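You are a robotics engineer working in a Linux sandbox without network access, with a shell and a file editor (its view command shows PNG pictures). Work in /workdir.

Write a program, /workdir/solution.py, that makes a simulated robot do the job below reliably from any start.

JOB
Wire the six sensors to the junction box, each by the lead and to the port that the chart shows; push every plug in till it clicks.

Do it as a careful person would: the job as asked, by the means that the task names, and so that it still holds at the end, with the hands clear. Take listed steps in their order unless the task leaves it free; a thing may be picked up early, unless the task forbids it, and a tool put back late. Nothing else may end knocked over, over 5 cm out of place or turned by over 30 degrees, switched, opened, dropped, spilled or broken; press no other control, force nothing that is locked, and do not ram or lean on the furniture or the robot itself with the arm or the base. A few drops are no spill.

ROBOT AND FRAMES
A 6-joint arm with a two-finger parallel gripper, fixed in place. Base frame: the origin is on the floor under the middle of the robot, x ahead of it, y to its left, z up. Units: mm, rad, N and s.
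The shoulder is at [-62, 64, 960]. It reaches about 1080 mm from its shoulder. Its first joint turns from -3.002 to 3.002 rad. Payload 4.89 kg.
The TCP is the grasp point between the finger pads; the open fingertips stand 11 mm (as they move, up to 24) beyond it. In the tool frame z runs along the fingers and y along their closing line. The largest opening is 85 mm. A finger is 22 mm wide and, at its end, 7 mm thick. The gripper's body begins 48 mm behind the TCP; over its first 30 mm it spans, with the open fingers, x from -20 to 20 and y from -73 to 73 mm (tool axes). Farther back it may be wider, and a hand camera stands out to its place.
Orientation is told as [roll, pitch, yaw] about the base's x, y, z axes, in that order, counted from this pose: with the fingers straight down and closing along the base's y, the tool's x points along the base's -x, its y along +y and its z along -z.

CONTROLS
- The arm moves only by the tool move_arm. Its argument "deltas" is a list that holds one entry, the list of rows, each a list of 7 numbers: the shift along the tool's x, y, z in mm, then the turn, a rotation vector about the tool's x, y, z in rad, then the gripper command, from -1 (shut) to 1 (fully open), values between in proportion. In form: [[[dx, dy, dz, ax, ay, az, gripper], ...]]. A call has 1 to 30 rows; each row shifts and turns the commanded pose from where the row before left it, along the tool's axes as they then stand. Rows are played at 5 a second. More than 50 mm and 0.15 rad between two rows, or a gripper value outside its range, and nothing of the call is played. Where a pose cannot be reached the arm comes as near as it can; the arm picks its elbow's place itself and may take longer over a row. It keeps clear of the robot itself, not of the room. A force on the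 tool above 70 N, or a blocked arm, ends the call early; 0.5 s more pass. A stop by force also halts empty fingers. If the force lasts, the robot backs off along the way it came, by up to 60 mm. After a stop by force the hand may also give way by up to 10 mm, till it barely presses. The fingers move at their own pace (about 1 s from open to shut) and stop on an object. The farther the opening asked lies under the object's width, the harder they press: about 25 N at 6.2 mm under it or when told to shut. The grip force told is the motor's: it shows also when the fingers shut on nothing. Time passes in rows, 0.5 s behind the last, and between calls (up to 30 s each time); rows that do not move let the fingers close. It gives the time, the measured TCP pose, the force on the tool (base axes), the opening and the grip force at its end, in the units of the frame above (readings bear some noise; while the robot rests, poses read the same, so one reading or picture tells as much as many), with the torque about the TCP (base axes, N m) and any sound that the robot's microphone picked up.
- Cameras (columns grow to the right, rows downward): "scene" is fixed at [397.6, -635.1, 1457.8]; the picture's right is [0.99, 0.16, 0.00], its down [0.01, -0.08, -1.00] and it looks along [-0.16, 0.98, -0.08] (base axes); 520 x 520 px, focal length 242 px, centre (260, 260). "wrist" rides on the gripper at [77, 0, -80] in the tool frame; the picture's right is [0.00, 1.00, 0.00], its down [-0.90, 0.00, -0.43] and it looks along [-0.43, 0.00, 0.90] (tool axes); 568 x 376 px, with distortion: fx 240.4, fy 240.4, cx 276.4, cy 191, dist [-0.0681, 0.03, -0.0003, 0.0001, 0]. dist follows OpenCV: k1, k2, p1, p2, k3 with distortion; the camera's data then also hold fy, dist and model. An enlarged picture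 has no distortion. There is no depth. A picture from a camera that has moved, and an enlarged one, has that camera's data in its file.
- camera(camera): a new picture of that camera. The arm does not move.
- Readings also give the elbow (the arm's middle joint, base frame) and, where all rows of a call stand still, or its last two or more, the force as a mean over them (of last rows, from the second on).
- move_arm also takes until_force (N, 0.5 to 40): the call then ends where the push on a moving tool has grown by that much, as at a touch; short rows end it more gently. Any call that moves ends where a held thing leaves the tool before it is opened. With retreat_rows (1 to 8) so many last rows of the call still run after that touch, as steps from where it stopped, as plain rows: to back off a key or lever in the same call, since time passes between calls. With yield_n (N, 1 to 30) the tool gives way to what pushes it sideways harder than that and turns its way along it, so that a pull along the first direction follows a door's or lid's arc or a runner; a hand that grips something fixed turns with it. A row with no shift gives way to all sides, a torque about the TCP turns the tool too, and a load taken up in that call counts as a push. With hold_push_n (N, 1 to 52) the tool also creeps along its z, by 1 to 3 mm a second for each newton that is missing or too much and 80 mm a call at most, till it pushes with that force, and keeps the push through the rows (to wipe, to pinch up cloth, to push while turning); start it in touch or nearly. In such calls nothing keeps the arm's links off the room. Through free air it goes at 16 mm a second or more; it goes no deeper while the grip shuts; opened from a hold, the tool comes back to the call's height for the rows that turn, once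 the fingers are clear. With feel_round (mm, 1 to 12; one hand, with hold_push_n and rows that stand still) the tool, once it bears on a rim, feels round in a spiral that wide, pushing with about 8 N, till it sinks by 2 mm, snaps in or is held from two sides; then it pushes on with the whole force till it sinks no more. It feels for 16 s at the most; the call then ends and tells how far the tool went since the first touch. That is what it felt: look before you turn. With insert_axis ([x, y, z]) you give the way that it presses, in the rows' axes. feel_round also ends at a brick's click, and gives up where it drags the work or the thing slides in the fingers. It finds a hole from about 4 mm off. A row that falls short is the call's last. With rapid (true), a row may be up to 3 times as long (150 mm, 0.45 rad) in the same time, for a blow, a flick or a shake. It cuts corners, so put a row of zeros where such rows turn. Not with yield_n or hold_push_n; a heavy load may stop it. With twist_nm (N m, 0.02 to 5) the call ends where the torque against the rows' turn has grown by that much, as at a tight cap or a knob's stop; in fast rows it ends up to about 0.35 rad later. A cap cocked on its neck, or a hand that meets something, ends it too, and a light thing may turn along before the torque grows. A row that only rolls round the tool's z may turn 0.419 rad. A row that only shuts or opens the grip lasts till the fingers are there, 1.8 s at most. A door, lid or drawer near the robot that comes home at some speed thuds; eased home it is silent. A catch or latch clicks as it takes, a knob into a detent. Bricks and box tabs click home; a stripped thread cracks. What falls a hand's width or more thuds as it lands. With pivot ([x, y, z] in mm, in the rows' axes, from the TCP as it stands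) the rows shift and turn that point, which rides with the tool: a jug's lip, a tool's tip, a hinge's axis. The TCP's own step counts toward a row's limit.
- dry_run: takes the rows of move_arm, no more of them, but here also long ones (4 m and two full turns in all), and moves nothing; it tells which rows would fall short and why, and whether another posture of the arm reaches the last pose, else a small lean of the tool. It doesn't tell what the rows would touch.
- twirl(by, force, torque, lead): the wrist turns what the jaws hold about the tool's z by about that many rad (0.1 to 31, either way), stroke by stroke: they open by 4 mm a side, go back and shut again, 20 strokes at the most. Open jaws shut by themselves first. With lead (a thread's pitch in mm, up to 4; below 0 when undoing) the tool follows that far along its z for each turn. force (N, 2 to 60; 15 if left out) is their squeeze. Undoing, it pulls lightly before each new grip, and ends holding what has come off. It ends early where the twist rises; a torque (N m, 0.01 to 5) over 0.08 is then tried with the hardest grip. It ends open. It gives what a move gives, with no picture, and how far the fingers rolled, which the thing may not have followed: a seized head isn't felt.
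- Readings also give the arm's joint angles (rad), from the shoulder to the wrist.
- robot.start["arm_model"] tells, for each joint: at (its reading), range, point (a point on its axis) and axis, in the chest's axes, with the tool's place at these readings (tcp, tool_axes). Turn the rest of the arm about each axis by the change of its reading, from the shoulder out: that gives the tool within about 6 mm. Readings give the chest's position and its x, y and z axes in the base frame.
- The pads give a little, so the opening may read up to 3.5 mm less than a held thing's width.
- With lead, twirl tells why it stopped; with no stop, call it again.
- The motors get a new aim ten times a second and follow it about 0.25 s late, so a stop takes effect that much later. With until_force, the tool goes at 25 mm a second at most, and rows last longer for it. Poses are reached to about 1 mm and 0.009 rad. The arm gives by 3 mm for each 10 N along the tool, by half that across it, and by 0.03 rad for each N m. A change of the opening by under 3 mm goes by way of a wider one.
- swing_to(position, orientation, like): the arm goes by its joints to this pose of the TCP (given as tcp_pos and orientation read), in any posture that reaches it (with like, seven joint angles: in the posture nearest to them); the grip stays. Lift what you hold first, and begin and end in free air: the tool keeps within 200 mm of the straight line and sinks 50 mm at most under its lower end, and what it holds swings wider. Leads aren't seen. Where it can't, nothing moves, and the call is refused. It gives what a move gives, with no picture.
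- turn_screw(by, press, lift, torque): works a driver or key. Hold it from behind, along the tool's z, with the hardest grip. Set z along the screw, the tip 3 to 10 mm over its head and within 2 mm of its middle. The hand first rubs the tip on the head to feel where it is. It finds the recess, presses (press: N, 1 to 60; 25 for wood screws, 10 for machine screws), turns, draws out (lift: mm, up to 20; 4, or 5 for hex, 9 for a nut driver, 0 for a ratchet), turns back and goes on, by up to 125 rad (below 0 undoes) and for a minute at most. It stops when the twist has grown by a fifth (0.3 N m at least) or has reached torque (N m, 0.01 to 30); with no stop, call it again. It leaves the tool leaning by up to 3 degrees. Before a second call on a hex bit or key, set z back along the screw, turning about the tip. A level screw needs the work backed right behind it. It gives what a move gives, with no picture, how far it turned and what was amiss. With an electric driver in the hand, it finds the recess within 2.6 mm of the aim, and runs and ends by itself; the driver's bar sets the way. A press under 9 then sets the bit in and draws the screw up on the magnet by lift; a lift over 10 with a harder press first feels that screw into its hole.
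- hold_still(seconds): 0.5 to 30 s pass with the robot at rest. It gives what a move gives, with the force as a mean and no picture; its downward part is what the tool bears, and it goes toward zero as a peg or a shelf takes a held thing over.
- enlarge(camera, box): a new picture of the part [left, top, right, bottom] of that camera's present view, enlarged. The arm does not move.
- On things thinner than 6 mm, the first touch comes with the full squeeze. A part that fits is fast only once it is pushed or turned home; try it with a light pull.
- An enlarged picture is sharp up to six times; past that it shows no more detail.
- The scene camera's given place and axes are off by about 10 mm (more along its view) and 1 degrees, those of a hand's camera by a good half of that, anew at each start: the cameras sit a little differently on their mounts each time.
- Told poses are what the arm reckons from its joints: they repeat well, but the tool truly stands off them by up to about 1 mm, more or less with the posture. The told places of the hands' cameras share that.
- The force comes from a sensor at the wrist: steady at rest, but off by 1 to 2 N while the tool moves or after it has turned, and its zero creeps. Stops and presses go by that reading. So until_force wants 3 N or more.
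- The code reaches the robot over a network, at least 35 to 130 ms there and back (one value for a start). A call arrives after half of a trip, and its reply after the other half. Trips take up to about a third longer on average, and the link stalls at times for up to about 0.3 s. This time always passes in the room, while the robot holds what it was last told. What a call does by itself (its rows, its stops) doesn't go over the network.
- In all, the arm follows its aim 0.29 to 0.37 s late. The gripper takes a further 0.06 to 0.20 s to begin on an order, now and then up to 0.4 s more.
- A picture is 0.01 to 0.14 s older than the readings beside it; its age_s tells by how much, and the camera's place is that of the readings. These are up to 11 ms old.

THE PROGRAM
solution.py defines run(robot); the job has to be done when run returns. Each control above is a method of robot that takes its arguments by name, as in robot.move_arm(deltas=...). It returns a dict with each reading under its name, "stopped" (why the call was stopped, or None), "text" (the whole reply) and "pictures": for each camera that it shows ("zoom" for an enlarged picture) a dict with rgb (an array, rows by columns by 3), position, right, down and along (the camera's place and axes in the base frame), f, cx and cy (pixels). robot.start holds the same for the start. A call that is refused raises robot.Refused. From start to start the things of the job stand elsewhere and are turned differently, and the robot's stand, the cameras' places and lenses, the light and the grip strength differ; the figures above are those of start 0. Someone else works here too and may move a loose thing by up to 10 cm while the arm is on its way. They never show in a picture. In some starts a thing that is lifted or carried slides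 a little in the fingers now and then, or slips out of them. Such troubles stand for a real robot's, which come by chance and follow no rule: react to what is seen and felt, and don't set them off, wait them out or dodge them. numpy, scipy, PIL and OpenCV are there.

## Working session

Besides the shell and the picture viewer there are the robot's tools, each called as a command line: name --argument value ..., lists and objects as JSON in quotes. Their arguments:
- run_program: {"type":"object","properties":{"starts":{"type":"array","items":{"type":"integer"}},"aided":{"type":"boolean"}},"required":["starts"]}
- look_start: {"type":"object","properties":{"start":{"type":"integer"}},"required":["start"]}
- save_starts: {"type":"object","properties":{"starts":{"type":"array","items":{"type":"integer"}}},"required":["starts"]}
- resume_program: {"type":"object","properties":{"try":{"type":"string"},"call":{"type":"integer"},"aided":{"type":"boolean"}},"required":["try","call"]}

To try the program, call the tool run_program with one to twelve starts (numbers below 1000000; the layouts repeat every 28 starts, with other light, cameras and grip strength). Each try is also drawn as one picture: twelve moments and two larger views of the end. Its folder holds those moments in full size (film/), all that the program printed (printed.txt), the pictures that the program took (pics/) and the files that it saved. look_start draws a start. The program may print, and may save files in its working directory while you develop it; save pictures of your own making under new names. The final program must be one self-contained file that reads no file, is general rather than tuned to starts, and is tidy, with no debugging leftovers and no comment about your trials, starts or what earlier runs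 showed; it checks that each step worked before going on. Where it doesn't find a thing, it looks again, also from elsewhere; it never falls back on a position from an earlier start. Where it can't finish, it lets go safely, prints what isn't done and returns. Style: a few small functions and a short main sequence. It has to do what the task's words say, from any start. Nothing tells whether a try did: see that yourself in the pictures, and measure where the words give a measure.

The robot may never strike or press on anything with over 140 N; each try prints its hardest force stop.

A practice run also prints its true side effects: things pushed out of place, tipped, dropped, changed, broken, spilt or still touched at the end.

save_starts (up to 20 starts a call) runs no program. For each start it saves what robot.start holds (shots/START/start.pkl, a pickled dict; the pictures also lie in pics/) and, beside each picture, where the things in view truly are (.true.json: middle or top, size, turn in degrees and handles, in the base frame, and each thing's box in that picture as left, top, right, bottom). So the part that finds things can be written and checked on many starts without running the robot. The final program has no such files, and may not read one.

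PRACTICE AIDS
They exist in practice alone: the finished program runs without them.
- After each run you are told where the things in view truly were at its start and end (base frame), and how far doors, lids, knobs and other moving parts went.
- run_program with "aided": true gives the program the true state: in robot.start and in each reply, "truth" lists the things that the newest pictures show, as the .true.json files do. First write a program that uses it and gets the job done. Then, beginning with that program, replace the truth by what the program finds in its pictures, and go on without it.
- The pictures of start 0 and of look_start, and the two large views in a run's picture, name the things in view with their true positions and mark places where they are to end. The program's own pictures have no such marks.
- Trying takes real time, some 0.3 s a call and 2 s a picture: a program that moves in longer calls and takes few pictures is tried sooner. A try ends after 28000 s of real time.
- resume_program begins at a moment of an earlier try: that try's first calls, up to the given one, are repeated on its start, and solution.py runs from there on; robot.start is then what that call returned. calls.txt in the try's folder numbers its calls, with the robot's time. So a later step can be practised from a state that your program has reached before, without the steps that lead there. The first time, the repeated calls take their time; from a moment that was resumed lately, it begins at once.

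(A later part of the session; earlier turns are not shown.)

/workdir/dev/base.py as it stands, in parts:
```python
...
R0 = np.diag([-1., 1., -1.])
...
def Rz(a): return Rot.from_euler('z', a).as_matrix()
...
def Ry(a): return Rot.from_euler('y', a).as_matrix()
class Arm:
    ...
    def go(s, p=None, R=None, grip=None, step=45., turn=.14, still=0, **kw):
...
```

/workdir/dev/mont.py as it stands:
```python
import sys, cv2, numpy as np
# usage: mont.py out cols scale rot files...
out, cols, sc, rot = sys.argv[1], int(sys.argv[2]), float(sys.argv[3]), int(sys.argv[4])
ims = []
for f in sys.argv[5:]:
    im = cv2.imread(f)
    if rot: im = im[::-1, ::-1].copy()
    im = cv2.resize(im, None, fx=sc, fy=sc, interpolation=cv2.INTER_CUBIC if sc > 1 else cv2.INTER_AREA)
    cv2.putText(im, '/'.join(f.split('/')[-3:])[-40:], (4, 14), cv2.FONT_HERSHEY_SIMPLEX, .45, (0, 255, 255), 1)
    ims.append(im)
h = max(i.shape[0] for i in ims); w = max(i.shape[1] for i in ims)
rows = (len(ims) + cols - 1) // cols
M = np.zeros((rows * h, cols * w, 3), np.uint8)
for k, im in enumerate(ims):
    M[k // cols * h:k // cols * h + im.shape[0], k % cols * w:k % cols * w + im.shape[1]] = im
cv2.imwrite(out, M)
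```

```bash
cd /workdir; cat dev/base.py > solution.py; cat >> solution.py <<'EOF'
def view(yaw, tilt=0.):
    return Rz(yaw) @ Ry(-tilt) @ R0
LOG = []
def g(mm): return mm/42.5-1
def run(robot):
    a = Arm(robot)
    def shot(box=None):
        r = robot.camera(camera='wrist') if box is None else robot.enlarge(camera='wrist', box=box)
        r['pic'] = list(r['pictures'].values())[0]
        LOG.append(dict(pic=r['pic'], p=a.last['tcp_pos'], o=a.last['orientation'], truth=r.get('truth')))
        return r
    def say(t):
        r=a.last
        print(t, r['time_s'], r['tcp_pos'], r['orientation'], 'F', r['wrist_force'], r['moment'], r['finger_gap'], r['grip_force'], r['stopped'], {k:v for k,v in r.items() if 'sound' in k or 'hear' in k})
    Z=[206,130,346,270]
    yaw=np.radians(17)
    a.go([384, 613, 900], view(yaw), grip=g(30))
    a.go([384, 613, 800], still=2); shot(); shot(Z); say('above')
    a.go([384-20, 613-45, 790], still=2, grip=g(16))
    a.go([384-20, 613-45, 750], until_force=4, step=3); say('touch'); print(a.last['text'])
    a.go([384-20, 613-45, 800], grip=g(30))
    a.go([384, 613, 800])
    a.go([384, 613, 765.5], still=2); say('down'); shot(Z)
    a.go(grip=-1, still=1); say('shut'); shot(Z)
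    a.go([384, 613, 830], still=2); say('lift'); shot(); r=shot(Z)
    a.go([298.3, 690, 805], view(np.pi/2), still=2); say('front'); shot(); r=shot(Z); print([t for t in r['truth'] if 'yellow' in t['name']])
    a.go([218.3, 700, 805], view(np.pi/2), still=2); say('front'); shot(); r=shot(Z); print([t for t in r['truth'] if 'yellow' in t['name']])
    for y in np.arange(704,726,1.5):
        a.go([218.3, y, 805], until_force=30, still=1); say('push')
        if 'click' in a.last['text']: print(a.last['text'])
        if a.last['stopped'] or abs(a.last['wrist_force'][1])>25: break
    shot(); r=shot(Z); print([t for t in r['truth'] if 'yellow' in t['name']])
    a.go(grip=g(26), still=2); say('open')
    a.go(a.p+[0,0,60], still=2); shot(); r=shot(Z); print([t for t in r['truth'] if 'yellow' in t['name']])
    a.go([250, 640, 900], view(np.pi/2,.2), still=2); shot()
    pickle.dump(LOG, open('log.pkl', 'wb'))
EOF
```

```text
(no output)
```

run_program --starts '[0]' --aided true

```text
start 0: the program ran to its end; ended at 43 s after 44 calls; force stops 0; side effects: none; picture: runs/005_start0/film.png
truly, at the start (base frame, mm): red sensor lead middle [689.0, 557.0, 744.0]; red sensor plug middle [814.0, 598.0, 747.0], turned -60.0 degrees; red sensor plug middle [786.0, 645.0, 747.0], turned -57.0 degrees; yellow sensor lead middle [253.0, 600.0, 743.0]; yellow sensor plug middle [370.0, 661.0, 747.0], turned -74.0 degrees; blue sensor lead middle [-25.0, 565.0, 743.0]; blue sensor plug middle [83.0, 510.0, 747.0], turned 59.0 degrees; blue sensor plug middle [109.0, 552.0, 747.0], turned -122.0 degrees; green sensor lead middle [13.0, 685.0, 743.0]; white sensor lead middle [425.0, 471.0, 742.0]; white sensor plug middle [295.0, 493.0,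 747.0], turned 69.0 degrees; white sensor plug middle [313.0, 540.0, 747.0], turned 69.0 degrees; purple sensor lead middle [589.0, 585.0, 743.0]; purple sensor plug middle [459.0, 604.0, 747.0], turned -110.0 degrees
truly, at the end (base frame, mm): red sensor lead middle [689.0, 557.0, 744.0]; yellow sensor lead middle [230.0, 585.0, 753.0]; yellow sensor plug middle [220.0, 716.0, 785.0], turned 3.0 degrees; yellow sensor plug middle [345.0, 650.0, 747.0], turned 122.0 degrees; blue sensor lead middle [-25.0, 565.0, 743.0]; blue sensor plug middle [109.0, 552.0, 747.0], turned -122.0 degrees; green sensor lead middle [13.0, 685.0, 743.0]; white sensor lead middle [425.0, 471.0, 742.0]; white sensor plug middle [313.0, 540.0, 747.0], turned 69.0 degrees; purple sensor lead middle [589.0, 585.0, 743.0]; purple sensor plug middle [459.0, 604.0, 747.0], turned -110.0 degrees; purple sensor plug middle [475.0, 651.0, 747.0], turned -110.0 degrees; wiring chart middle [399.0, 991.0, 873.0], turned -10.0 degrees
 [-0.6, 0.5, 0.2] [-0.08, -0.08, 0.01] 13.2 24.8 None {}
push 24.9 [218.8, 708.6, 804.3] [0.005, 0.005, 1.571] F [-0.3, -3.3, -3.2] [0.04, 0.22, 0.06] 13.2 25.0 None {}
push 26.0 [218.9, 709.7, 804.4] [0.004, 0.005, 1.569] F [-1.2, -3.2, -1.5] [-0.19, 0.07, 0.03] 13.2 25.0 None {}
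push 27.1 [218.7, 710.5, 804.3] [0.004, 0.005, 1.569] F [-2.7, -4.9, -1.7] [-0.07, -0.15, 0.03] 13.2 24.8 None {}
push 28.2 [218.8, 711.5, 804.3] [0.004, 0.007, 1.569] F [-1.0, -6.7, -1.4] [-0.1, 0.08, 0.04] 13.2 25.0 None {}
push 29.2 [218.6, 712.3, 804.4] [0.004, 0.009, 1.569] F [-1.3, -8.7, -1.3] [-0.27, 0.06, 0.02] 13.2 24.5 None {}
push 30.3 [218.7, 713.1, 804.4] [0.003, 0.012, 1.569] F [-1.4, -11.4, -2.4] [-0.24, 0.01, 0.04] 13.2 24.9 None {}
push 31.4 [219.0, 715.5, 804.3] [0.003, 0.009, 1.569] F [-0.5, -9.5, -1.4] [-0.14, 0.05, 0.01] 13.2 25.0 None {}
push 32.5 [218.6, 716.7, 804.2] [0.003, 0.009, 1.569] F [-2.2, -9.4, -1.5] [-0.13, -0.15, 0.02] 13.2 24.5 None {'heard': 'snap'}
push 33.6 [218.6, 717.1, 804.2] [0.003, 0.01, 1.569] F [-1.1, -11.7, 0.3] [-0.22, 0.0, 0.03] 13.2 24.9 None {}
push 34.7 [218.6, 717.2, 804.3] [0.003, 0.014, 1.569] F [-0.4, -15.9, 0.7] [-0.2, 0.08, 0.02] 13.2 24.6 None {}
push 35.8 [218.8, 717.6, 804.3] [0.003, 0.018, 1.569] F [-0.6, -22.4, 1.1] [-0.19, 0.01, 0.02] 13.2 24.4 None {}
push 36.9 [218.9, 718.5, 803.7] [0.005, 0.021, 1.571] F [-2.0, -23.2, 1.5] [-0.47, 0.14, 0.06] 13.2 25.2 None {}
[{'name': 'yellow sensor lead', 'centre': [230.0, 585.0, 753.0], 'corners': [[324.0, 637.0, 747.0], [220.0, 691.0, 785.0], [178.0, 517.0, 742.0], [204.0, 505.0, 743.0]], 'top_z': 785.0}, {'name': 'yellow sensor plug', 'centre': [220.0, 716.0, 785.0], 'size': [14.0, 13.0, 54.0], 'yaw': 8.0, 'tilt': 90, 'foot_top_z': [778.0, 792.0]}, {'name': 'yellow sensor plug', 'centre': [345.0, 650.0, 747.0], 'size': [14.0, 13.0, 54.0], 'yaw': 122.0, 'tilt': 90, 'foot_top_z': [739.0, 755.0]}]
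open 39.5 [218.9, 718.4, 803.7] [0.005, 0.021, 1.571] F [0.3, 0.4, 0.5] [-0.07, 0.03, 0.0] 26.0 0.1 None {}
[{'name': 'yellow sensor lead', 'centre': [230.0, 585.0, 753.0], 'corners': [[324.0, 637.0, 747.0], [220.0, 691.0, 785.0], [178.0, 517.0, 742.0], [204.0, 505.0, 743.0]], 'top_z': 785.0}, {'name': 'yellow sensor plug', 'centre': [220.0, 716.0, 785.0], 'size': [14.0, 13.0, 54.0], 'yaw': 3.0, 'tilt': 90, 'foot_top_z': [778.0, 792.0]}, {'name': 'yellow sensor plug', 'centre': [345.0, 650.0, 747.0], 'size': [14.0, 13.0, 54.0], 'yaw': 122.0, 'tilt': 90, 'foot_top_z': [739.0, 755.0]}]
```

```bash
cd /workdir; head -c 3800 runs/005_start0/printed.txt; grep -v sensor runs/005_start0/printed.txt | grep push | head -5; cd runs/005_start0/pics; F=$(ls *.png | grep -v ^000); python3 ../../../dev/mont.py /workdir/pics/m.png 4 0.85 1 $F
```

```text
above 4.2 [383.7, 612.8, 800.7] [0.0, -0.002, 0.299] F [-0.1, -0.5, -0.8] [0.08, -0.03, 0.01] 30.0 0.1 None {}
stopped stopped in row 11: the force on the tool changed by as much as was asked; the commanded pose now lies on the row's line, as far along as the tool got
touch 8.6 [364.2, 568.0, 764.7] [0.0, -0.002, 0.299] F [-0.9, -0.7, 0.9] [0.11, -0.11, 0.0] 16.0 0.0 stopped in row 11: the force on the tool changed by as much as was asked; the commanded pose now lies on the row's line, as far along as the tool got {}
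time_s: 8.6
tcp_pos: [364.2, 568.0, 764.7]
orientation: [0.0, -0.002, 0.299]
wrist_force: [-0.9, -0.7, 0.9]
moment: [0.11, -0.11, 0.0]
finger_gap: 16.0
grip_force: 0.0
joint angles: [0.869, 0.668, 0.0, 1.724, 2.395, 1.571, 0.572]
elbow: [224.1, 205.9, 1293.9]
joints allow a turn about the tool's z of: [2.443, -3.491]
chest position: [0.1, 0.0, 959.9]
chest axes: [[1.0, 0.0, 0.0], [0.0, 1.0, 0.0], [0.0, 0.0, 1.0]]
stopped in row 11: the force on the tool changed by as much as was asked; the commanded pose now lies on the row's line, as far along as the tool got
down 12.5 [384.4, 612.5, 765.6] [0.0, -0.002, 0.299] F [-0.4, -0.6, 1.0] [0.07, -0.08, 0.0] 29.6 0.1 None {}
shut 14.2 [384.4, 612.5, 765.7] [0.0, -0.002, 0.299] F [-0.4, -0.7, 1.1] [0.07, -0.06, -0.01] 13.2 25.3 None {}
lift 15.7 [384.2, 612.5, 829.5] [0.0, -0.002, 0.299] F [-0.6, 0.2, -0.6] [-0.03, -0.09, -0.01] 13.2 24.4 None {}
front 18.9 [299.5, 690.4, 804.6] [0.004, 0.0, 1.569] F [1.4, -3.7, -1.3] [0.51, 0.22, 0.04] 13.7 25.5 None {}
[{'name': 'yellow sensor lead', 'centre': [251.0, 600.0, 752.0], 'corners': [[346.0, 654.0, 747.0], [300.0, 664.0, 786.0], [168.0, 568.0, 742.0], [188.0, 542.0, 742.0]], 'top_z': 786.0}, {'name': 'yellow sensor plug', 'centre': [301.0, 689.0, 786.0], 'size': [14.0, 13.0, 54.0], 'yaw': 0.0, 'tilt': 90, 'foot_top_z': [779.0, 793.0]}, {'name': 'yellow sensor plug', 'centre': [370.0, 661.0, 747.0], 'size': [14.0, 13.0, 54.0], 'yaw': -74.0, 'tilt': 90, 'foot_top_z': [740.0, 754.0]}]
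front 20.5 [219.0, 700.7, 805.2] [0.004, 0.0, 1.569] F [0.8, -4.1, -0.1] [0.58, 0.11, 0.04] 13.2 24.5 None {}
[{'name': 'yellow sensor lead', 'centre': [231.0, 576.0, 752.0], 'corners': [[324.0, 636.0, 747.0], [220.0, 675.0, 786.0], [178.0, 509.0, 742.0], [208.0, 499.0, 743.0]], 'top_z': 786.0}, {'name': 'yellow sensor plug', 'centre': [220.0, 700.0, 786.0], 'size': [14.0, 13.0, 54.0], 'yaw': 0.0, 'tilt': 90, 'foot_top_z': [779.0, 794.0]}, {'name': 'yellow sensor plug', 'centre': [346.0, 649.0, 747.0], 'size': [14.0, 13.0, 54.0], 'yaw': 122.0, 'tilt': 90, 'foot_top_z': [740.0, 754.0]}]
push 21.6 [219.2, 705.0, 804.8] [0.004, 0.0, 1.569] F [-0.2, 0.8, -0.6] [-0.11, -0.04, -0.02] 13.2 25.0 None {}
push 22.7 [218.9, 705.9, 804.8] [0.004, 0.0, 1.569] F [0.4, -0.4, -0.3] [0.08, 0.04, 0.0] 13.2 24.4 None {}
push 23.8 [218.9, 707.2, 804.7] [0.004, 0.004, 1.569] F [-0.6, 0.5, 0.2] [-0.08, -0.08, 0.01] 13.2 24.8 None {}
push 24.9 [218.8, 708.6, 804.3] [0.005, 0.005, 1.571] F [-0.3, -3.3, -3.2] [0.04, 0.22, 0.06] 13.2 25.0 None {}
push 26.0 [218.9, 709.7, 804.4] [0.004, 0.005, 1.569] F [-1.2, -3.2, -1.5] [-0.19, 0.07, 0.03] 13.2 25.0 None {}
push 27.1 [218.7, 710.5, 804.3] [0.004, 0.005, 1.569] F [-2.7, -4.9, -1.7] [-0.07, -0.15, 0.03] 13.2 24.8 None {}
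push 28.2 [218.8, 711.5, 804.3] [0.004, 0.007, 1.569] F [-1.0, -6.7, -1.4] [-0.1, 0.08, 0.04] 13.2 25.0 None {}
push 29.2 [218.6, 712.3, 804.4] [0.004, 0.009, 1.569] F [-1.3, -8.7, -1.3] [-0.27, 0.06, 0.02] 13.2 24.5 None {}
push 30.3 [218.7, 713.1, 804.4] [0.003, 0.012, 1.569] F [-1.4, -11.4, -2.4] [-0.24, 0.01, 0.04] 13.2 24.9 None {}
push 31.4 [219.0, 715.5, 804.3] [0.003, 0.009, 1.569] F [-0.5, -9.5, -1.4] [-0.14, 0.05, 0.01] 13.2 25.0 None {}
push 32.5 [218.6, 716.7, 804.2] [0.003, 0.009, 1.569] F [-2.2, -9.4push 21.6 [219.2, 705.0, 804.8] [0.004, 0.0, 1.569] F [-0.2, 0.8, -0.6] [-0.11, -0.04, -0.02] 13.2 25.0 None {}
push 22.7 [218.9, 705.9, 804.8] [0.004, 0.0, 1.569] F [0.4, -0.4, -0.3] [0.08, 0.04, 0.0] 13.2 24.4 None {}
push 23.8 [218.9, 707.2, 804.7] [0.004, 0.004, 1.569] F [-0.6, 0.5, 0.2] [-0.08, -0.08, 0.01] 13.2 24.8 None {}
push 24.9 [218.8, 708.6, 804.3] [0.005, 0.005, 1.571] F [-0.3, -3.3, -3.2] [0.04, 0.22, 0.06] 13.2 25.0 None {}
push 26.0 [218.9, 709.7, 804.4] [0.004, 0.005, 1.569] F [-1.2, -3.2, -1.5] [-0.19, 0.07, 0.03] 13.2 25.0 None {}
```

View /workdir/pics/m.png

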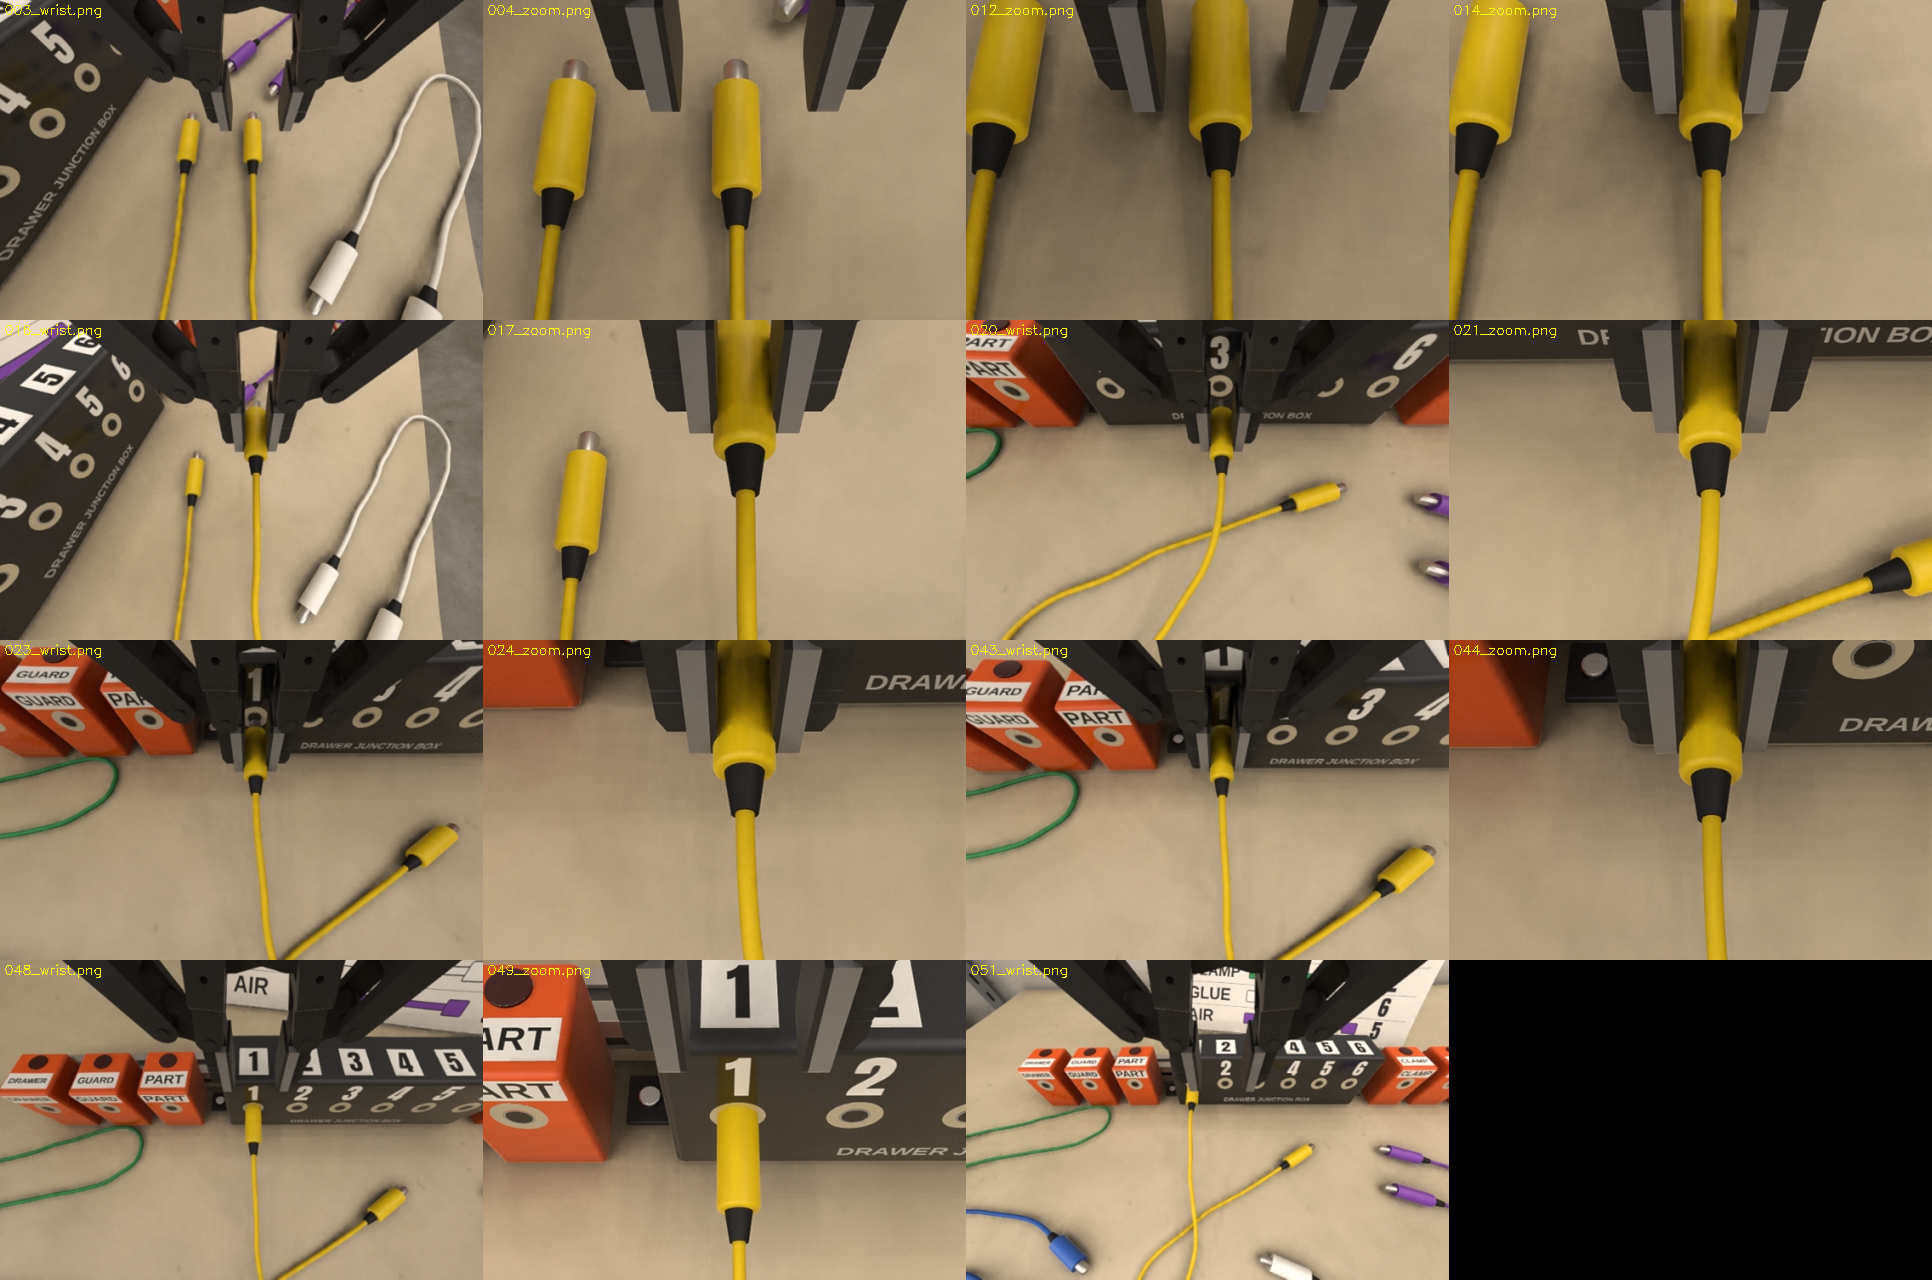

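```bash
cd /workdir; cat dev/base.py > solution.py; cat >> solution.py <<'EOF'
def view(yaw, tilt=0.):
    return Rz(yaw) @ Ry(-tilt) @ R0
LOG = []
def g(mm): return mm/42.5-1
def run(robot):
    a = Arm(robot)
    def shot(box=None, cam='wrist'):
        r = robot.camera(camera=cam) if box is None else robot.enlarge(camera=cam, box=box)
        r['pic'] = list(r['pictures'].values())[0]
        LOG.append(dict(pic=r['pic'], p=a.last['tcp_pos'], o=a.last['orientation'], truth=r.get('truth')))
        return r
    a.go([330, 480, 1120], view(np.pi/2, .3), still=2); shot()
    for x in (0, 330, 660):
        a.go([x, 520, 1000], view(np.pi/2, 0), still=2); shot()
    a.go([400, 550, 1000], view(0, 0), grip=g(24), still=5)
    sc = robot.start['pictures']['scene']
    q = np.array([sc['right'], sc['down'], sc['along']]) @ (np.array([380,550,1080.]) - sc['position'])
    u, v = q[:2]/q[2]*sc['f'] + 260; h = 150/q[2]*sc['f']
    try: shot([int(max(0,u-h)), int(max(0,v-h)), int(min(520,u+h)), int(min(520,v+h))], 'scene')
    except Exception as e: print(e)
    pickle.dump(LOG, open('log.pkl', 'wb'))
EOF
```

```text
(no output)
```

run_program --starts '[0,1,2,3,4,5,6,7,8,9,10,11]' --aided true

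```text
start 0: the program ran to its end; ended at 16 s after 10 calls; force stops 0; side effects: none; picture: runs/006_start0/film.png
truly, at the start (base frame, mm): red sensor lead middle [689.0, 557.0, 744.0]; red sensor plug middle [814.0, 598.0, 747.0], turned -60.0 degrees; red sensor plug middle [786.0, 645.0, 747.0], turned -57.0 degrees; yellow sensor lead middle [253.0, 600.0, 743.0]; yellow sensor plug middle [370.0, 661.0, 747.0], turned -74.0 degrees; blue sensor lead middle [-25.0, 565.0, 743.0]; blue sensor plug middle [83.0, 510.0, 747.0], turned 59.0 degrees; blue sensor plug middle [109.0, 552.0, 747.0], turned -122.0 degrees; green sensor lead middle [13.0, 685.0, 743.0]; white sensor lead middle [425.0, 471.0, 742.0]; white sensor plug middle [295.0, 493.0, 747.0], turned 69.0 degrees; white sensor plug middle [313.0, 540.0, 747.0], turned 69.0 degrees; purple sensor lead middle [589.0, 585.0, 743.0]; purple sensor plug middle [459.0, 604.0, 747.0], turned -110.0 degrees
truly, at the end (base frame, mm): red sensor lead middle [689.0, 557.0, 744.0]; red sensor plug middle [814.0, 598.0, 747.0], turned -60.0 degrees; yellow sensor lead middle [253.0, 600.0, 743.0]; yellow sensor plug middle [384.0, 613.0, 747.0], turned -73.0 degrees; yellow sensor plug middle [370.0, 661.0, 747.0], turned -74.0 degrees; blue sensor lead middle [-25.0, 565.0, 743.0]; green sensor lead middle [13.0, 685.0, 743.0]; white sensor lead middle [425.0, 471.0, 742.0]; white sensor plug middle [295.0, 493.0, 747.0], turned 69.0 degrees; white sensor plug middle [313.0, 540.0, 747.0], turned 69.0 degrees; purple sensor lead middle [589.0, 585.0, 743.0]; purple sensor plug middle [459.0, 604.0, 747.0], turned -110.0 degrees; purple sensor plug middle [475.0, 651.0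, 747.0], turned -110.0 degrees

start 1: the program ran to its end; ended at 16 s after 10 calls; force stops 0; side effects: none; picture: runs/006_start1/film.png
truly, at the start (base frame, mm): red sensor lead middle [724.0, 615.0, 743.0]; red sensor plug middle [847.0, 569.0, 747.0], turned 81.0 degrees; red sensor plug middle [855.0, 618.0, 747.0], turned 81.0 degrees; yellow sensor lead middle [298.0, 576.0, 743.0]; yellow sensor plug middle [420.0, 526.0, 747.0], turned -102.0 degrees; yellow sensor plug middle [429.0, 575.0, 747.0], turned -102.0 degrees; blue sensor lead middle [15.0, 584.0, 743.0]; blue sensor plug middle [145.0, 569.0, 747.0], turned 95.0 degrees; blue sensor plug middle [142.0, 618.0, 747.0], turned 95.0 degrees; green sensor lead middle [95.0, 581.0, 743.0]; white sensor lead middle [464.0, 414.0, 742.0]; white sensor plug middle [334.0, 430.0, 747.0], turned 71.0 degrees; white sensor plug middle [350.0, 478.0, 747.0], turned 71.0 degrees; purple sensor lead middle [701.0, 478.0, 743.0]; purple sensor plug middle [585.0, 539.0, 747.0], turned -129.0 degrees; purple sensor plug middle [616.0, 579.0, 747.0], turned -129.0 degrees
truly, at the end (base frame, mm): red sensor lead middle [724.0, 615.0, 743.0]; red sensor plug middle [847.0, 569.0, 747.0], turned 81.0 degrees; red sensor plug middle [855.0, 618.0, 747.0], turned 81.0 degrees; yellow sensor lead middle [298.0, 576.0, 743.0]; yellow sensor plug middle [420.0, 526.0, 747.0], turned -102.0 degrees; yellow sensor plug middle [429.0, 575.0, 747.0], turned -102.0 degrees; blue sensor lead middle [15.0, 584.0, 743.0]; green sensor lead middle [95.0, 581.0, 743.0]; white sensor lead middle [464.0, 414.0, 742.0]; white sensor plug middle [334.0, 430.0, 747.0], turned 71.0 degrees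; white sensor plug middle [350.0, 478.0, 747.0], turned 71.0 degrees; purple sensor lead middle [701.0, 478.0, 743.0]; purple sensor plug middle [585.0, 539.0, 747.0], turned -129.0 degrees; purple sensor plug middle [616.0, 579.0, 747.0], turned -129.0 degrees; wiring chart middle [350.0, 957.0, 873.0], turned 5.0 degrees

start 2: the program ran to its end; ended at 16 s after 10 calls; force stops 0; side effects: none; picture: runs/006_start2/film.png
truly, at the start (base frame, mm): red sensor lead middle [734.0, 523.0, 743.0]; red sensor plug middle [839.0, 471.0, 747.0], turned -90.0 degrees; red sensor plug middle [876.0, 514.0, 747.0], turned 18.0 degrees; yellow sensor lead middle [282.0, 567.0, 744.0]; yellow sensor plug middle [428.0, 560.0, 747.0], turned 100.0 degrees; yellow sensor plug middle [379.0, 657.0, 747.0], turned 114.0 degrees; blue sensor lead middle [114.0, 510.0, 743.0]; green sensor lead middle [212.0, 550.0, 744.0]; white sensor lead middle [457.0, 451.0, 743.0]; white sensor plug middle [326.0, 453.0, 747.0], turned -103.0 degrees; white sensor plug middle [336.0, 502.0, 747.0], turned -102.0 degrees; purple sensor lead middle [721.0, 542.0, 744.0]; purple sensor plug middle [590.0, 514.0, 747.0], turned -3.0 degrees; purple sensor plug middle [595.0, 582.0, 747.0], turned -87.0 degrees
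truly, at the end (base frame, mm): red sensor lead middle [734.0, 523.0, 743.0]; red sensor plug middle [839.0, 471.0, 747.0], turned -90.0 degrees; red sensor plug middle [876.0, 514.0, 747.0], turned 18.0 degrees; yellow sensor lead middle [282.0, 567.0, 744.0]; yellow sensor plug middle [428.0, 560.0, 747.0], turned 100.0 degrees; yellow sensor plug middle [379.0, 657.0, 747.0], turned 114.0 degrees; blue sensor lead middle [114.0, 510.0, 743.0]; blue sensor plug middle [236.0, 463.0, 747.0], turned 80.0 degrees; blue sensor plug middle [245.0, 508.0, 747.0], turned -91.0 degrees; green sensor lead middle [212.0, 550.0, 744.0]; white sensor lead middle [457.0, 451.0, 743.0]; white sensor plug middle [326.0, 453.0, 747.0], turned -103.0 degrees; white sensor plug middle [336.0, 502.0, 747.0], turned -102.0 degrees; purple sensor lead middle [721.0, 542.0, 744.0]; purple sensor plug middle [590.0, 514.0, 747.0], turned -3.0 degrees; purple sensor plug middle [595.0, 582.0, 747.0], turned -87.0 degrees

start 3: the program ran to its end; ended at 17 s after 10 calls; force stops 0; side effects: none; picture: runs/006_start3/film.png
truly, at the start (base frame, mm): red sensor lead middle [807.0, 389.0, 745.0]; yellow sensor lead middle [384.0, 579.0, 743.0]; yellow sensor plug middle [496.0, 511.0, 747.0], turned -110.0 degrees; yellow sensor plug middle [513.0, 558.0, 747.0], turned -111.0 degrees; blue sensor lead middle [83.0, 414.0, 744.0]; blue sensor plug middle [207.0, 422.0, 747.0], turned 101.0 degrees; blue sensor plug middle [212.0, 458.0, 747.0], turned 81.0 degrees; green sensor lead middle [98.0, 444.0, 744.0]; green sensor plug middle [-26.0, 486.0, 747.0], turned 36.0 degrees; green sensor plug middle [-2.0, 528.0, 747.0], turned -119.0 degrees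; white sensor lead middle [472.0, 458.0, 743.0]; white sensor plug middle [358.0, 406.0, 747.0], turned -67.0 degrees; white sensor plug middle [338.0, 452.0, 747.0], turned -67.0 degrees; purple sensor lead middle [709.0, 491.0, 743.0]; purple sensor plug middle [578.0, 487.0, 747.0], turned -97.0 degrees; purple sensor plug middle [586.0, 536.0, 747.0], turned -102.0 degrees
truly, at the end (base frame, mm): red sensor lead middle [807.0, 389.0, 745.0]; yellow sensor lead middle [384.0, 579.0, 743.0]; yellow sensor plug middle [496.0, 511.0, 747.0], turned -110.0 degrees; yellow sensor plug middle [513.0, 558.0, 747.0], turned -111.0 degrees; blue sensor lead middle [83.0, 414.0, 744.0]; blue sensor plug middle [207.0, 422.0, 747.0], turned 101.0 degrees; blue sensor plug middle [212.0, 458.0, 747.0], turned 81.0 degrees; green sensor lead middle [98.0, 444.0, 744.0]; green sensor plug middle [-26.0, 486.0, 747.0], turned 36.0 degrees; green sensor plug middle [-2.0, 528.0, 747.0], turned -119.0 degrees; white sensor lead middle [472.0, 458.0, 743.0]; white sensor plug middle [358.0, 406.0, 747.0], turned -67.0 degrees; white sensor plug middle [338.0, 452.0, 747.0], turned -67.0 degrees; purple sensor lead middle [709.0, 491.0, 743.0]; purple sensor plug middle [578.0, 487.0, 747.0], turned -97.0 degrees; purple sensor plug middle [586.0, 536.0, 747.0], turned -102.0 degrees

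start 4: the program ran to its end; ended at 16 s after 10 calls; force stops 0; side effects: none; picture: runs/006_start4/film.png
truly, at the start (base frame, mm): red sensor lead middle [691.0, 535.0, 743.0]; red sensor plug middle [813.0, 487.0, 747.0], turned 80.0 degrees; red sensor plug middle [823.0, 536.0, 747.0], turned 80.0 degrees; yellow sensor lead middle [382.0, 549.0, 743.0]; yellow sensor plug middle [503.0, 601.0, 747.0], turned 41.0 degrees; yellow sensor plug middle [476.0, 642.0, 747.0], turned -56.0 degrees; blue sensor lead middle [12.0, 468.0, 742.0]; blue sensor plug middle [139.0, 505.0, 747.0], turned -62.0 degrees; blue sensor plug middle [115.0, 550.0, 747.0], turned -62.0 degrees; green sensor lead middle [154.0, 582.0, 743.0]; green sensor plug middle [20.0, 574.0, 747.0], turned -111.0 degrees; green sensor plug middle [37.0, 621.0, 747.0], turned -111.0 degrees; white sensor lead middle [458.0, 538.0, 743.0]; white sensor plug middle [330.0, 511.0, 747.0], turned 81.0 degrees; white sensor plug middle [329.0, 563.0, 747.0], turned -88.0 degrees; purple sensor lead middle [775.0, 640.0, 743.0]
truly, at the end (base frame, mm): red sensor lead middle [691.0, 535.0, 743.0]; red sensor plug middle [813.0, 487.0, 747.0], turned 80.0 degrees; red sensor plug middle [823.0, 536.0, 747.0], turned 80.0 degrees; yellow sensor lead middle [382.0, 549.0, 743.0]; yellow sensor plug middle [503.0, 601.0, 747.0], turned 41.0 degrees; yellow sensor plug middle [476.0, 642.0, 747.0], turned -56.0 degrees; blue sensor lead middle [12.0, 468.0, 742.0]; blue sensor plug middle [139.0, 505.0, 747.0], turned -62.0 degrees; blue sensor plug middle [115.0, 550.0, 747.0], turned -62.0 degrees; green sensor lead middle [154.0, 582.0, 743.0]; green sensor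 plug middle [20.0, 574.0, 747.0], turned -111.0 degrees; green sensor plug middle [37.0, 621.0, 747.0], turned -111.0 degrees; white sensor lead middle [458.0, 538.0, 743.0]; white sensor plug middle [330.0, 511.0, 747.0], turned 81.0 degrees; white sensor plug middle [329.0, 563.0, 747.0], turned -88.0 degrees; purple sensor lead middle [775.0, 640.0, 743.0]

start 5: the program ran to its end; ended at 16 s after 10 calls; force stops 0; side effects: none; picture: runs/006_start5/film.png
truly, at the start (base frame, mm): red sensor lead middle [538.0, 536.0, 743.0]; red sensor plug middle [658.0, 511.0, 747.0], turned -85.0 degrees; red sensor plug middle [675.0, 557.0, 747.0], turned -92.0 degrees; yellow sensor lead middle [314.0, 584.0, 743.0]; yellow sensor plug middle [443.0, 613.0, 747.0], turned -66.0 degrees; yellow sensor plug middle [423.0, 659.0, 747.0], turned -67.0 degrees; blue sensor lead middle [11.0, 462.0, 741.0]; blue sensor plug middle [141.0, 484.0, 747.0], turned -68.0 degrees; blue sensor plug middle [122.0, 530.0, 747.0], turned -68.0 degrees; green sensor lead middle [29.0, 583.0, 743.0]; green sensor plug middle [-101.0, 563.0, 747.0], turned -93.0 degrees; green sensor plug middle [-99.0, 613.0, 747.0], turned -93.0 degrees; white sensor lead middle [494.0, 492.0, 745.0]; white sensor plug middle [356.0, 479.0, 747.0], turned 91.0 degrees; white sensor plug middle [377.0, 516.0, 747.0], turned 91.0 degrees; purple sensor lead middle [683.0, 627.0, 743.0]
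truly, at the end (base frame, mm): red sensor lead middle [538.0, 536.0, 743.0]; red sensor plug middle [658.0, 511.0, 747.0], turned -85.0 degrees; red sensor plug middle [675.0, 557.0, 747.0], turned -92.0 degrees; yellow sensor lead middle [314.0, 584.0, 743.0]; yellow sensor plug middle [443.0, 613.0, 747.0], turned -66.0 degrees; yellow sensor plug middle [423.0, 659.0, 747.0], turned -67.0 degrees; blue sensor lead middle [11.0, 462.0, 741.0]; blue sensor plug middle [141.0, 484.0, 747.0], turned -68.0 degrees; blue sensor plug middle [122.0, 530.0, 747.0], turned -68.0 degrees; green sensor lead middle [29.0, 583.0, 743.0]; green sensor plug middle [-101.0, 563.0, 747.0], turned -93.0 degrees; green sensor plug middle [-99.0, 613.0, 747.0], turned -93.0 degrees; white sensor lead middle [494.0, 492.0, 745.0]; white sensor plug middle [356.0, 479.0, 747.0], turned 91.0 degrees; white sensor plug middle [377.0, 516.0, 747.0], turned 91.0 degrees; purple sensor lead middle [683.0, 627.0, 743.0]

start 6: the program ran to its end; ended at 16 s after 10 calls; force stops 0; side effects: none; picture: runs/006_start6/film.png
truly, at the start (base frame, mm): red sensor lead middle [687.0, 434.0, 744.0]; red sensor plug middle [825.0, 431.0, 747.0], turned -84.0 degrees; red sensor plug middle [804.0, 477.0, 747.0], turned 100.0 degrees; yellow sensor lead middle [301.0, 542.0, 743.0]; yellow sensor plug middle [428.0, 574.0, 747.0], turned -65.0 degrees; yellow sensor plug middle [408.0, 619.0, 747.0], turned -66.0 degrees; blue sensor lead middle [114.0, 475.0, 743.0]; blue sensor plug middle [237.0, 430.0, 747.0], turned 81.0 degrees; blue sensor plug middle [245.0, 479.0, 747.0], turned 82.0 degrees; green sensor lead middle [166.0, 642.0, 743.0]; green sensor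 plug middle [44.0, 596.0, 747.0], turned -79.0 degrees; green sensor plug middle [34.0, 645.0, 747.0], turned -79.0 degrees; white sensor lead middle [531.0, 460.0, 745.0]; white sensor plug middle [401.0, 447.0, 747.0], turned 89.0 degrees; white sensor plug middle [403.0, 476.0, 747.0], turned 90.0 degrees; purple sensor lead middle [721.0, 562.0, 743.0]
truly, at the end (base frame, mm): red sensor lead middle [687.0, 434.0, 744.0]; red sensor plug middle [825.0, 431.0, 747.0], turned -84.0 degrees; red sensor plug middle [804.0, 477.0, 747.0], turned 100.0 degrees; yellow sensor lead middle [301.0, 542.0, 743.0]; yellow sensor plug middle [428.0, 574.0, 747.0], turned -65.0 degrees; yellow sensor plug middle [408.0, 619.0, 747.0], turned -66.0 degrees; blue sensor lead middle [114.0, 475.0, 743.0]; blue sensor plug middle [237.0, 430.0, 747.0], turned 81.0 degrees; blue sensor plug middle [245.0, 479.0, 747.0], turned 82.0 degrees; green sensor lead middle [166.0, 642.0, 743.0]; green sensor plug middle [44.0, 596.0, 747.0], turned -79.0 degrees; green sensor plug middle [34.0, 645.0, 747.0], turned -79.0 degrees; white sensor lead middle [531.0, 460.0, 745.0]; white sensor plug middle [401.0, 447.0, 747.0], turned 89.0 degrees; white sensor plug middle [403.0, 476.0, 747.0], turned 90.0 degrees; purple sensor lead middle [721.0, 562.0, 743.0]

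start 7: the program ran to its end; ended at 16 s after 10 calls; force stops 0; side effects: none; picture: runs/006_start7/film.png
truly, at the start (base frame, mm): red sensor lead middle [750.0, 519.0, 745.0]; red sensor plug middle [871.0, 571.0, 747.0], turned -52.0 degrees; red sensor plug middle [840.0, 615.0, 747.0], turned -53.0 degrees; yellow sensor lead middle [369.0, 464.0, 744.0]; yellow sensor plug middle [490.0, 516.0, 747.0], turned 43.0 degrees; yellow sensor plug middle [448.0, 573.0, 747.0], turned -47.0 degrees; blue sensor lead middle [-3.0, 534.0, 743.0]; blue sensor plug middle [104.0, 457.0, 747.0], turned 66.0 degrees; blue sensor plug middle [125.0, 502.0, 747.0], turned 66.0 degrees; green sensor lead middle [226.0, 595.0, 743.0]; green sensor plug middle [95.0, 582.0, 747.0], turned -96.0 degrees; green sensor plug middle [100.0, 631.0, 747.0], turned -96.0 degrees; white sensor lead middle [345.0, 482.0, 744.0]; white sensor plug middle [217.0, 466.0, 747.0], turned -91.0 degrees; white sensor plug middle [217.0, 513.0, 747.0], turned -90.0 degrees; purple sensor lead middle [712.0, 531.0, 744.0]
truly, at the end (base frame, mm): red sensor lead middle [750.0, 519.0, 745.0]; red sensor plug middle [871.0, 571.0, 747.0], turned -52.0 degrees; red sensor plug middle [840.0, 615.0, 747.0], turned -53.0 degrees; yellow sensor lead middle [369.0, 464.0, 744.0]; yellow sensor plug middle [490.0, 516.0, 747.0], turned 43.0 degrees; yellow sensor plug middle [448.0, 573.0, 747.0], turned -47.0 degrees; blue sensor lead middle [-3.0, 534.0, 743.0]; blue sensor plug middle [104.0, 457.0, 747.0], turned 66.0 degrees; green sensor lead middle [226.0, 595.0, 743.0]; white sensor lead middle [345.0, 482.0, 744.0]; white sensor plug middle [217.0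, 466.0, 747.0], turned -91.0 degrees; white sensor plug middle [217.0, 513.0, 747.0], turned -90.0 degrees; purple sensor lead middle [712.0, 531.0, 744.0]; purple sensor plug middle [581.0, 541.0, 747.0], turned 76.0 degrees; purple sensor plug middle [594.0, 589.0, 747.0], turned 80.0 degrees; wiring chart middle [488.0, 931.0, 873.0], turned 6.0 degrees

start 8: the program ran to its end; ended at 17 s after 10 calls; force stops 0; side effects: none; picture: runs/006_start8/film.png
truly, at the start (base frame, mm): red sensor lead middle [709.0, 464.0, 741.0]; red sensor plug middle [839.0, 483.0, 747.0], turned -69.0 degrees; red sensor plug middle [822.0, 530.0, 747.0], turned -70.0 degrees; yellow sensor lead middle [390.0, 659.0, 743.0]; yellow sensor plug middle [509.0, 601.0, 747.0], turned 77.0 degrees; yellow sensor plug middle [522.0, 650.0, 747.0], turned -105.0 degrees; blue sensor lead middle [137.0, 501.0, 743.0]; blue sensor plug middle [268.0, 491.0, 747.0], turned 97.0 degrees; blue sensor plug middle [262.0, 541.0, 747.0], turned 98.0 degrees; green sensor lead middle [213.0, 669.0, 743.0]; green sensor plug middle [97.0, 650.0, 747.0], turned -72.0 degrees; green sensor plug middle [82.0, 697.0, 747.0], turned -72.0 degrees; white sensor lead middle [512.0, 571.0, 743.0]; white sensor plug middle [406.0, 515.0, 747.0], turned -55.0 degrees; white sensor plug middle [378.0, 556.0, 747.0], turned -55.0 degrees; purple sensor lead middle [749.0, 641.0, 743.0]
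truly, at the end (base frame, mm): red sensor lead middle [709.0, 464.0, 741.0]; red sensor plug middle [839.0, 483.0, 747.0], turned -69.0 degrees; red sensor plug middle [822.0, 530.0, 747.0], turned -70.0 degrees; yellow sensor lead middle [390.0, 659.0, 743.0]; yellow sensor plug middle [509.0, 601.0, 747.0], turned 77.0 degrees; yellow sensor plug middle [522.0, 650.0, 747.0], turned -105.0 degrees; blue sensor lead middle [137.0, 501.0, 743.0]; blue sensor plug middle [268.0, 491.0, 747.0], turned 97.0 degrees; blue sensor plug middle [262.0, 541.0, 747.0], turned 98.0 degrees; green sensor lead middle [213.0, 669.0, 743.0]; green sensor plug middle [97.0, 650.0, 747.0], turned -72.0 degrees; green sensor plug middle [82.0, 697.0, 747.0], turned -72.0 degrees; white sensor lead middle [512.0, 571.0, 743.0]; white sensor plug middle [406.0, 515.0, 747.0], turned -55.0 degrees; white sensor plug middle [378.0, 556.0, 747.0], turned -55.0 degrees; purple sensor lead middle [749.0, 641.0, 743.0]

start 9: the program ran to its end; ended at 16 s after 10 calls; force stops 0; side effects: none; picture: runs/006_start9/film.png
truly, at the start (base frame, mm): red sensor lead middle [471.0, 528.0, 743.0]; red sensor plug middle [583.0, 460.0, 747.0], turned 70.0 degrees; red sensor plug middle [601.0, 507.0, 747.0], turned 70.0 degrees; yellow sensor lead middle [186.0, 604.0, 743.0]; yellow sensor plug middle [304.0, 583.0, 747.0], turned -107.0 degrees; yellow sensor plug middle [318.0, 631.0, 747.0], turned -107.0 degrees; blue sensor lead middle [5.0, 472.0, 743.0]; blue sensor plug middle [136.0, 457.0, 747.0], turned 94.0 degrees; blue sensor plug middle [133.0, 506.0, 747.0], turned 95.0 degrees; green sensor lead middle [16.0, 667.0, 743.0]; green sensor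 plug middle [-97.0, 661.0, 747.0], turned -73.0 degrees; green sensor plug middle [-112.0, 709.0, 747.0], turned -73.0 degrees; white sensor lead middle [380.0, 460.0, 743.0]; white sensor plug middle [249.0, 471.0, 747.0], turned -106.0 degrees; white sensor plug middle [263.0, 519.0, 747.0], turned -106.0 degrees; purple sensor lead middle [561.0, 531.0, 743.0]
truly, at the end (base frame, mm): red sensor lead middle [471.0, 528.0, 743.0]; red sensor plug middle [601.0, 507.0, 747.0], turned 70.0 degrees; yellow sensor lead middle [186.0, 604.0, 743.0]; yellow sensor plug middle [304.0, 583.0, 747.0], turned -107.0 degrees; yellow sensor plug middle [318.0, 631.0, 747.0], turned -107.0 degrees; blue sensor lead middle [5.0, 472.0, 743.0]; blue sensor plug middle [136.0, 457.0, 747.0], turned 94.0 degrees; blue sensor plug middle [133.0, 506.0, 747.0], turned 95.0 degrees; green sensor lead middle [16.0, 667.0, 743.0]; green sensor plug middle [-97.0, 661.0, 747.0], turned -73.0 degrees; green sensor plug middle [-112.0, 709.0, 747.0], turned -73.0 degrees; white sensor lead middle [380.0, 460.0, 743.0]; white sensor plug middle [249.0, 471.0, 747.0], turned -106.0 degrees; white sensor plug middle [263.0, 519.0, 747.0], turned -106.0 degrees; purple sensor lead middle [561.0, 531.0, 743.0]; purple sensor plug middle [429.0, 531.0, 747.0], turned -101.0 degrees

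start 10: the program ran to its end; ended at 16 s after 10 calls; force stops 0; side effects: none; picture: runs/006_start10/film.png
truly, at the start (base frame, mm): red sensor lead middle [622.0, 500.0, 747.0]; red sensor plug middle [737.0, 516.0, 747.0], turned 88.0 degrees; red sensor plug middle [739.0, 565.0, 747.0], turned 96.0 degrees; yellow sensor lead middle [301.0, 484.0, 743.0]; yellow sensor plug middle [436.0, 484.0, 747.0], turned -66.0 degrees; yellow sensor plug middle [415.0, 530.0, 747.0], turned -66.0 degrees; blue sensor lead middle [114.0, 407.0, 743.0]; blue sensor plug middle [245.0, 402.0, 747.0], turned 99.0 degrees; blue sensor plug middle [238.0, 451.0, 747.0], turned -82.0 degrees; green sensor lead middle [260.0, 588.0, 743.0]; green sensor plug middle [132.0, 559.0, 747.0], turned -89.0 degrees; green sensor plug middle [131.0, 609.0, 747.0], turned -89.0 degrees; white sensor lead middle [461.0, 457.0, 743.0]; white sensor plug middle [347.0, 392.0, 747.0], turned -72.0 degrees; white sensor plug middle [331.0, 439.0, 747.0], turned -71.0 degrees; purple sensor lead middle [701.0, 513.0, 743.0]
truly, at the end (base frame, mm): red sensor lead middle [622.0, 500.0, 747.0]; red sensor plug middle [737.0, 516.0, 747.0], turned 88.0 degrees; red sensor plug middle [739.0, 565.0, 747.0], turned 96.0 degrees; yellow sensor lead middle [301.0, 484.0, 743.0]; yellow sensor plug middle [436.0, 484.0, 747.0], turned -66.0 degrees; yellow sensor plug middle [415.0, 530.0, 747.0], turned -66.0 degrees; blue sensor lead middle [114.0, 407.0, 743.0]; blue sensor plug middle [245.0, 402.0, 747.0], turned 99.0 degrees; blue sensor plug middle [238.0, 451.0, 747.0], turned -82.0 degrees; green sensor lead middle [260.0, 588.0, 743.0]; green sensor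 plug middle [132.0, 559.0, 747.0], turned -89.0 degrees; green sensor plug middle [131.0, 609.0, 747.0], turned -89.0 degrees; white sensor lead middle [461.0, 457.0, 743.0]; white sensor plug middle [347.0, 392.0, 747.0], turned -72.0 degrees; white sensor plug middle [331.0, 439.0, 747.0], turned -71.0 degrees; purple sensor lead middle [701.0, 513.0, 743.0]

start 11: the program ran to its end; ended at 16 s after 10 calls; force stops 0; side effects: none; picture: runs/006_start11/film.png
truly, at the start (base frame, mm): red sensor lead middle [703.0, 459.0, 743.0]; red sensor plug middle [836.0, 421.0, 747.0], turned 85.0 degrees; red sensor plug middle [822.0, 467.0, 747.0], turned 20.0 degrees; yellow sensor lead middle [319.0, 519.0, 743.0]; yellow sensor plug middle [449.0, 541.0, 747.0], turned 111.0 degrees; yellow sensor plug middle [432.0, 588.0, 747.0], turned -69.0 degrees; blue sensor lead middle [51.0, 391.0, 743.0]; blue sensor plug middle [183.0, 385.0, 747.0], turned 99.0 degrees; blue sensor plug middle [175.0, 434.0, 747.0], turned 100.0 degrees; green sensor lead middle [177.0, 565.0, 743.0]; green sensor plug middle [46.0, 555.0, 747.0], turned -97.0 degrees; green sensor plug middle [51.0, 605.0, 747.0], turned -97.0 degrees; white sensor lead middle [445.0, 506.0, 745.0]; white sensor plug middle [318.0, 514.0, 747.0], turned -97.0 degrees; white sensor plug middle [325.0, 566.0, 747.0], turned -97.0 degrees; purple sensor lead middle [690.0, 522.0, 744.0]
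truly, at the end (base frame, mm): red sensor lead middle [703.0, 459.0, 743.0]; red sensor plug middle [836.0, 421.0, 747.0], turned 85.0 degrees; red sensor plug middle [822.0, 467.0, 747.0], turned 20.0 degrees; yellow sensor lead middle [319.0, 519.0, 743.0]; yellow sensor plug middle [449.0, 541.0, 747.0], turned 111.0 degrees; yellow sensor plug middle [432.0, 588.0, 747.0], turned -69.0 degrees; blue sensor lead middle [51.0, 391.0, 743.0]; blue sensor plug middle [183.0, 385.0, 747.0], turned 99.0 degrees; blue sensor plug middle [175.0, 434.0, 747.0], turned 100.0 degrees; green sensor lead middle [177.0, 565.0, 743.0]; green sensor plug middle [46.0, 555.0, 747.0], turned -97.0 degrees; white sensor lead middle [445.0, 506.0, 745.0]; white sensor plug middle [318.0, 514.0, 747.0], turned -97.0 degrees; white sensor plug middle [325.0, 566.0, 747.0], turned -97.0 degrees; purple sensor lead middle [690.0, 522.0, 744.0]; purple sensor plug middle [565.0, 518.0, 747.0], turned 82.0 degrees
```

```bash
cd /workdir
ls runs/006_start0/pics; python3 dev/mont.py pics/m.png 4 0.8 1 $(for i in $(seq 0 11); do echo runs/006_start$i/pics/002_wrist.png; done); python3 dev/mont.py pics/m2.png 4 0.8 0 $(for i in 1 3 4 5 6 8 9 10; do ls runs/006_start$i/pics/*zoom.png; done)
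```

```text
000_scene.json
000_scene.png
000_wrist.json
000_wrist.png
002_wrist.json
002_wrist.png
005_wrist.json
005_wrist.png
007_wrist.json
007_wrist.png
010_wrist.json
010_wrist.png
012_zoom.json
012_zoom.png
```

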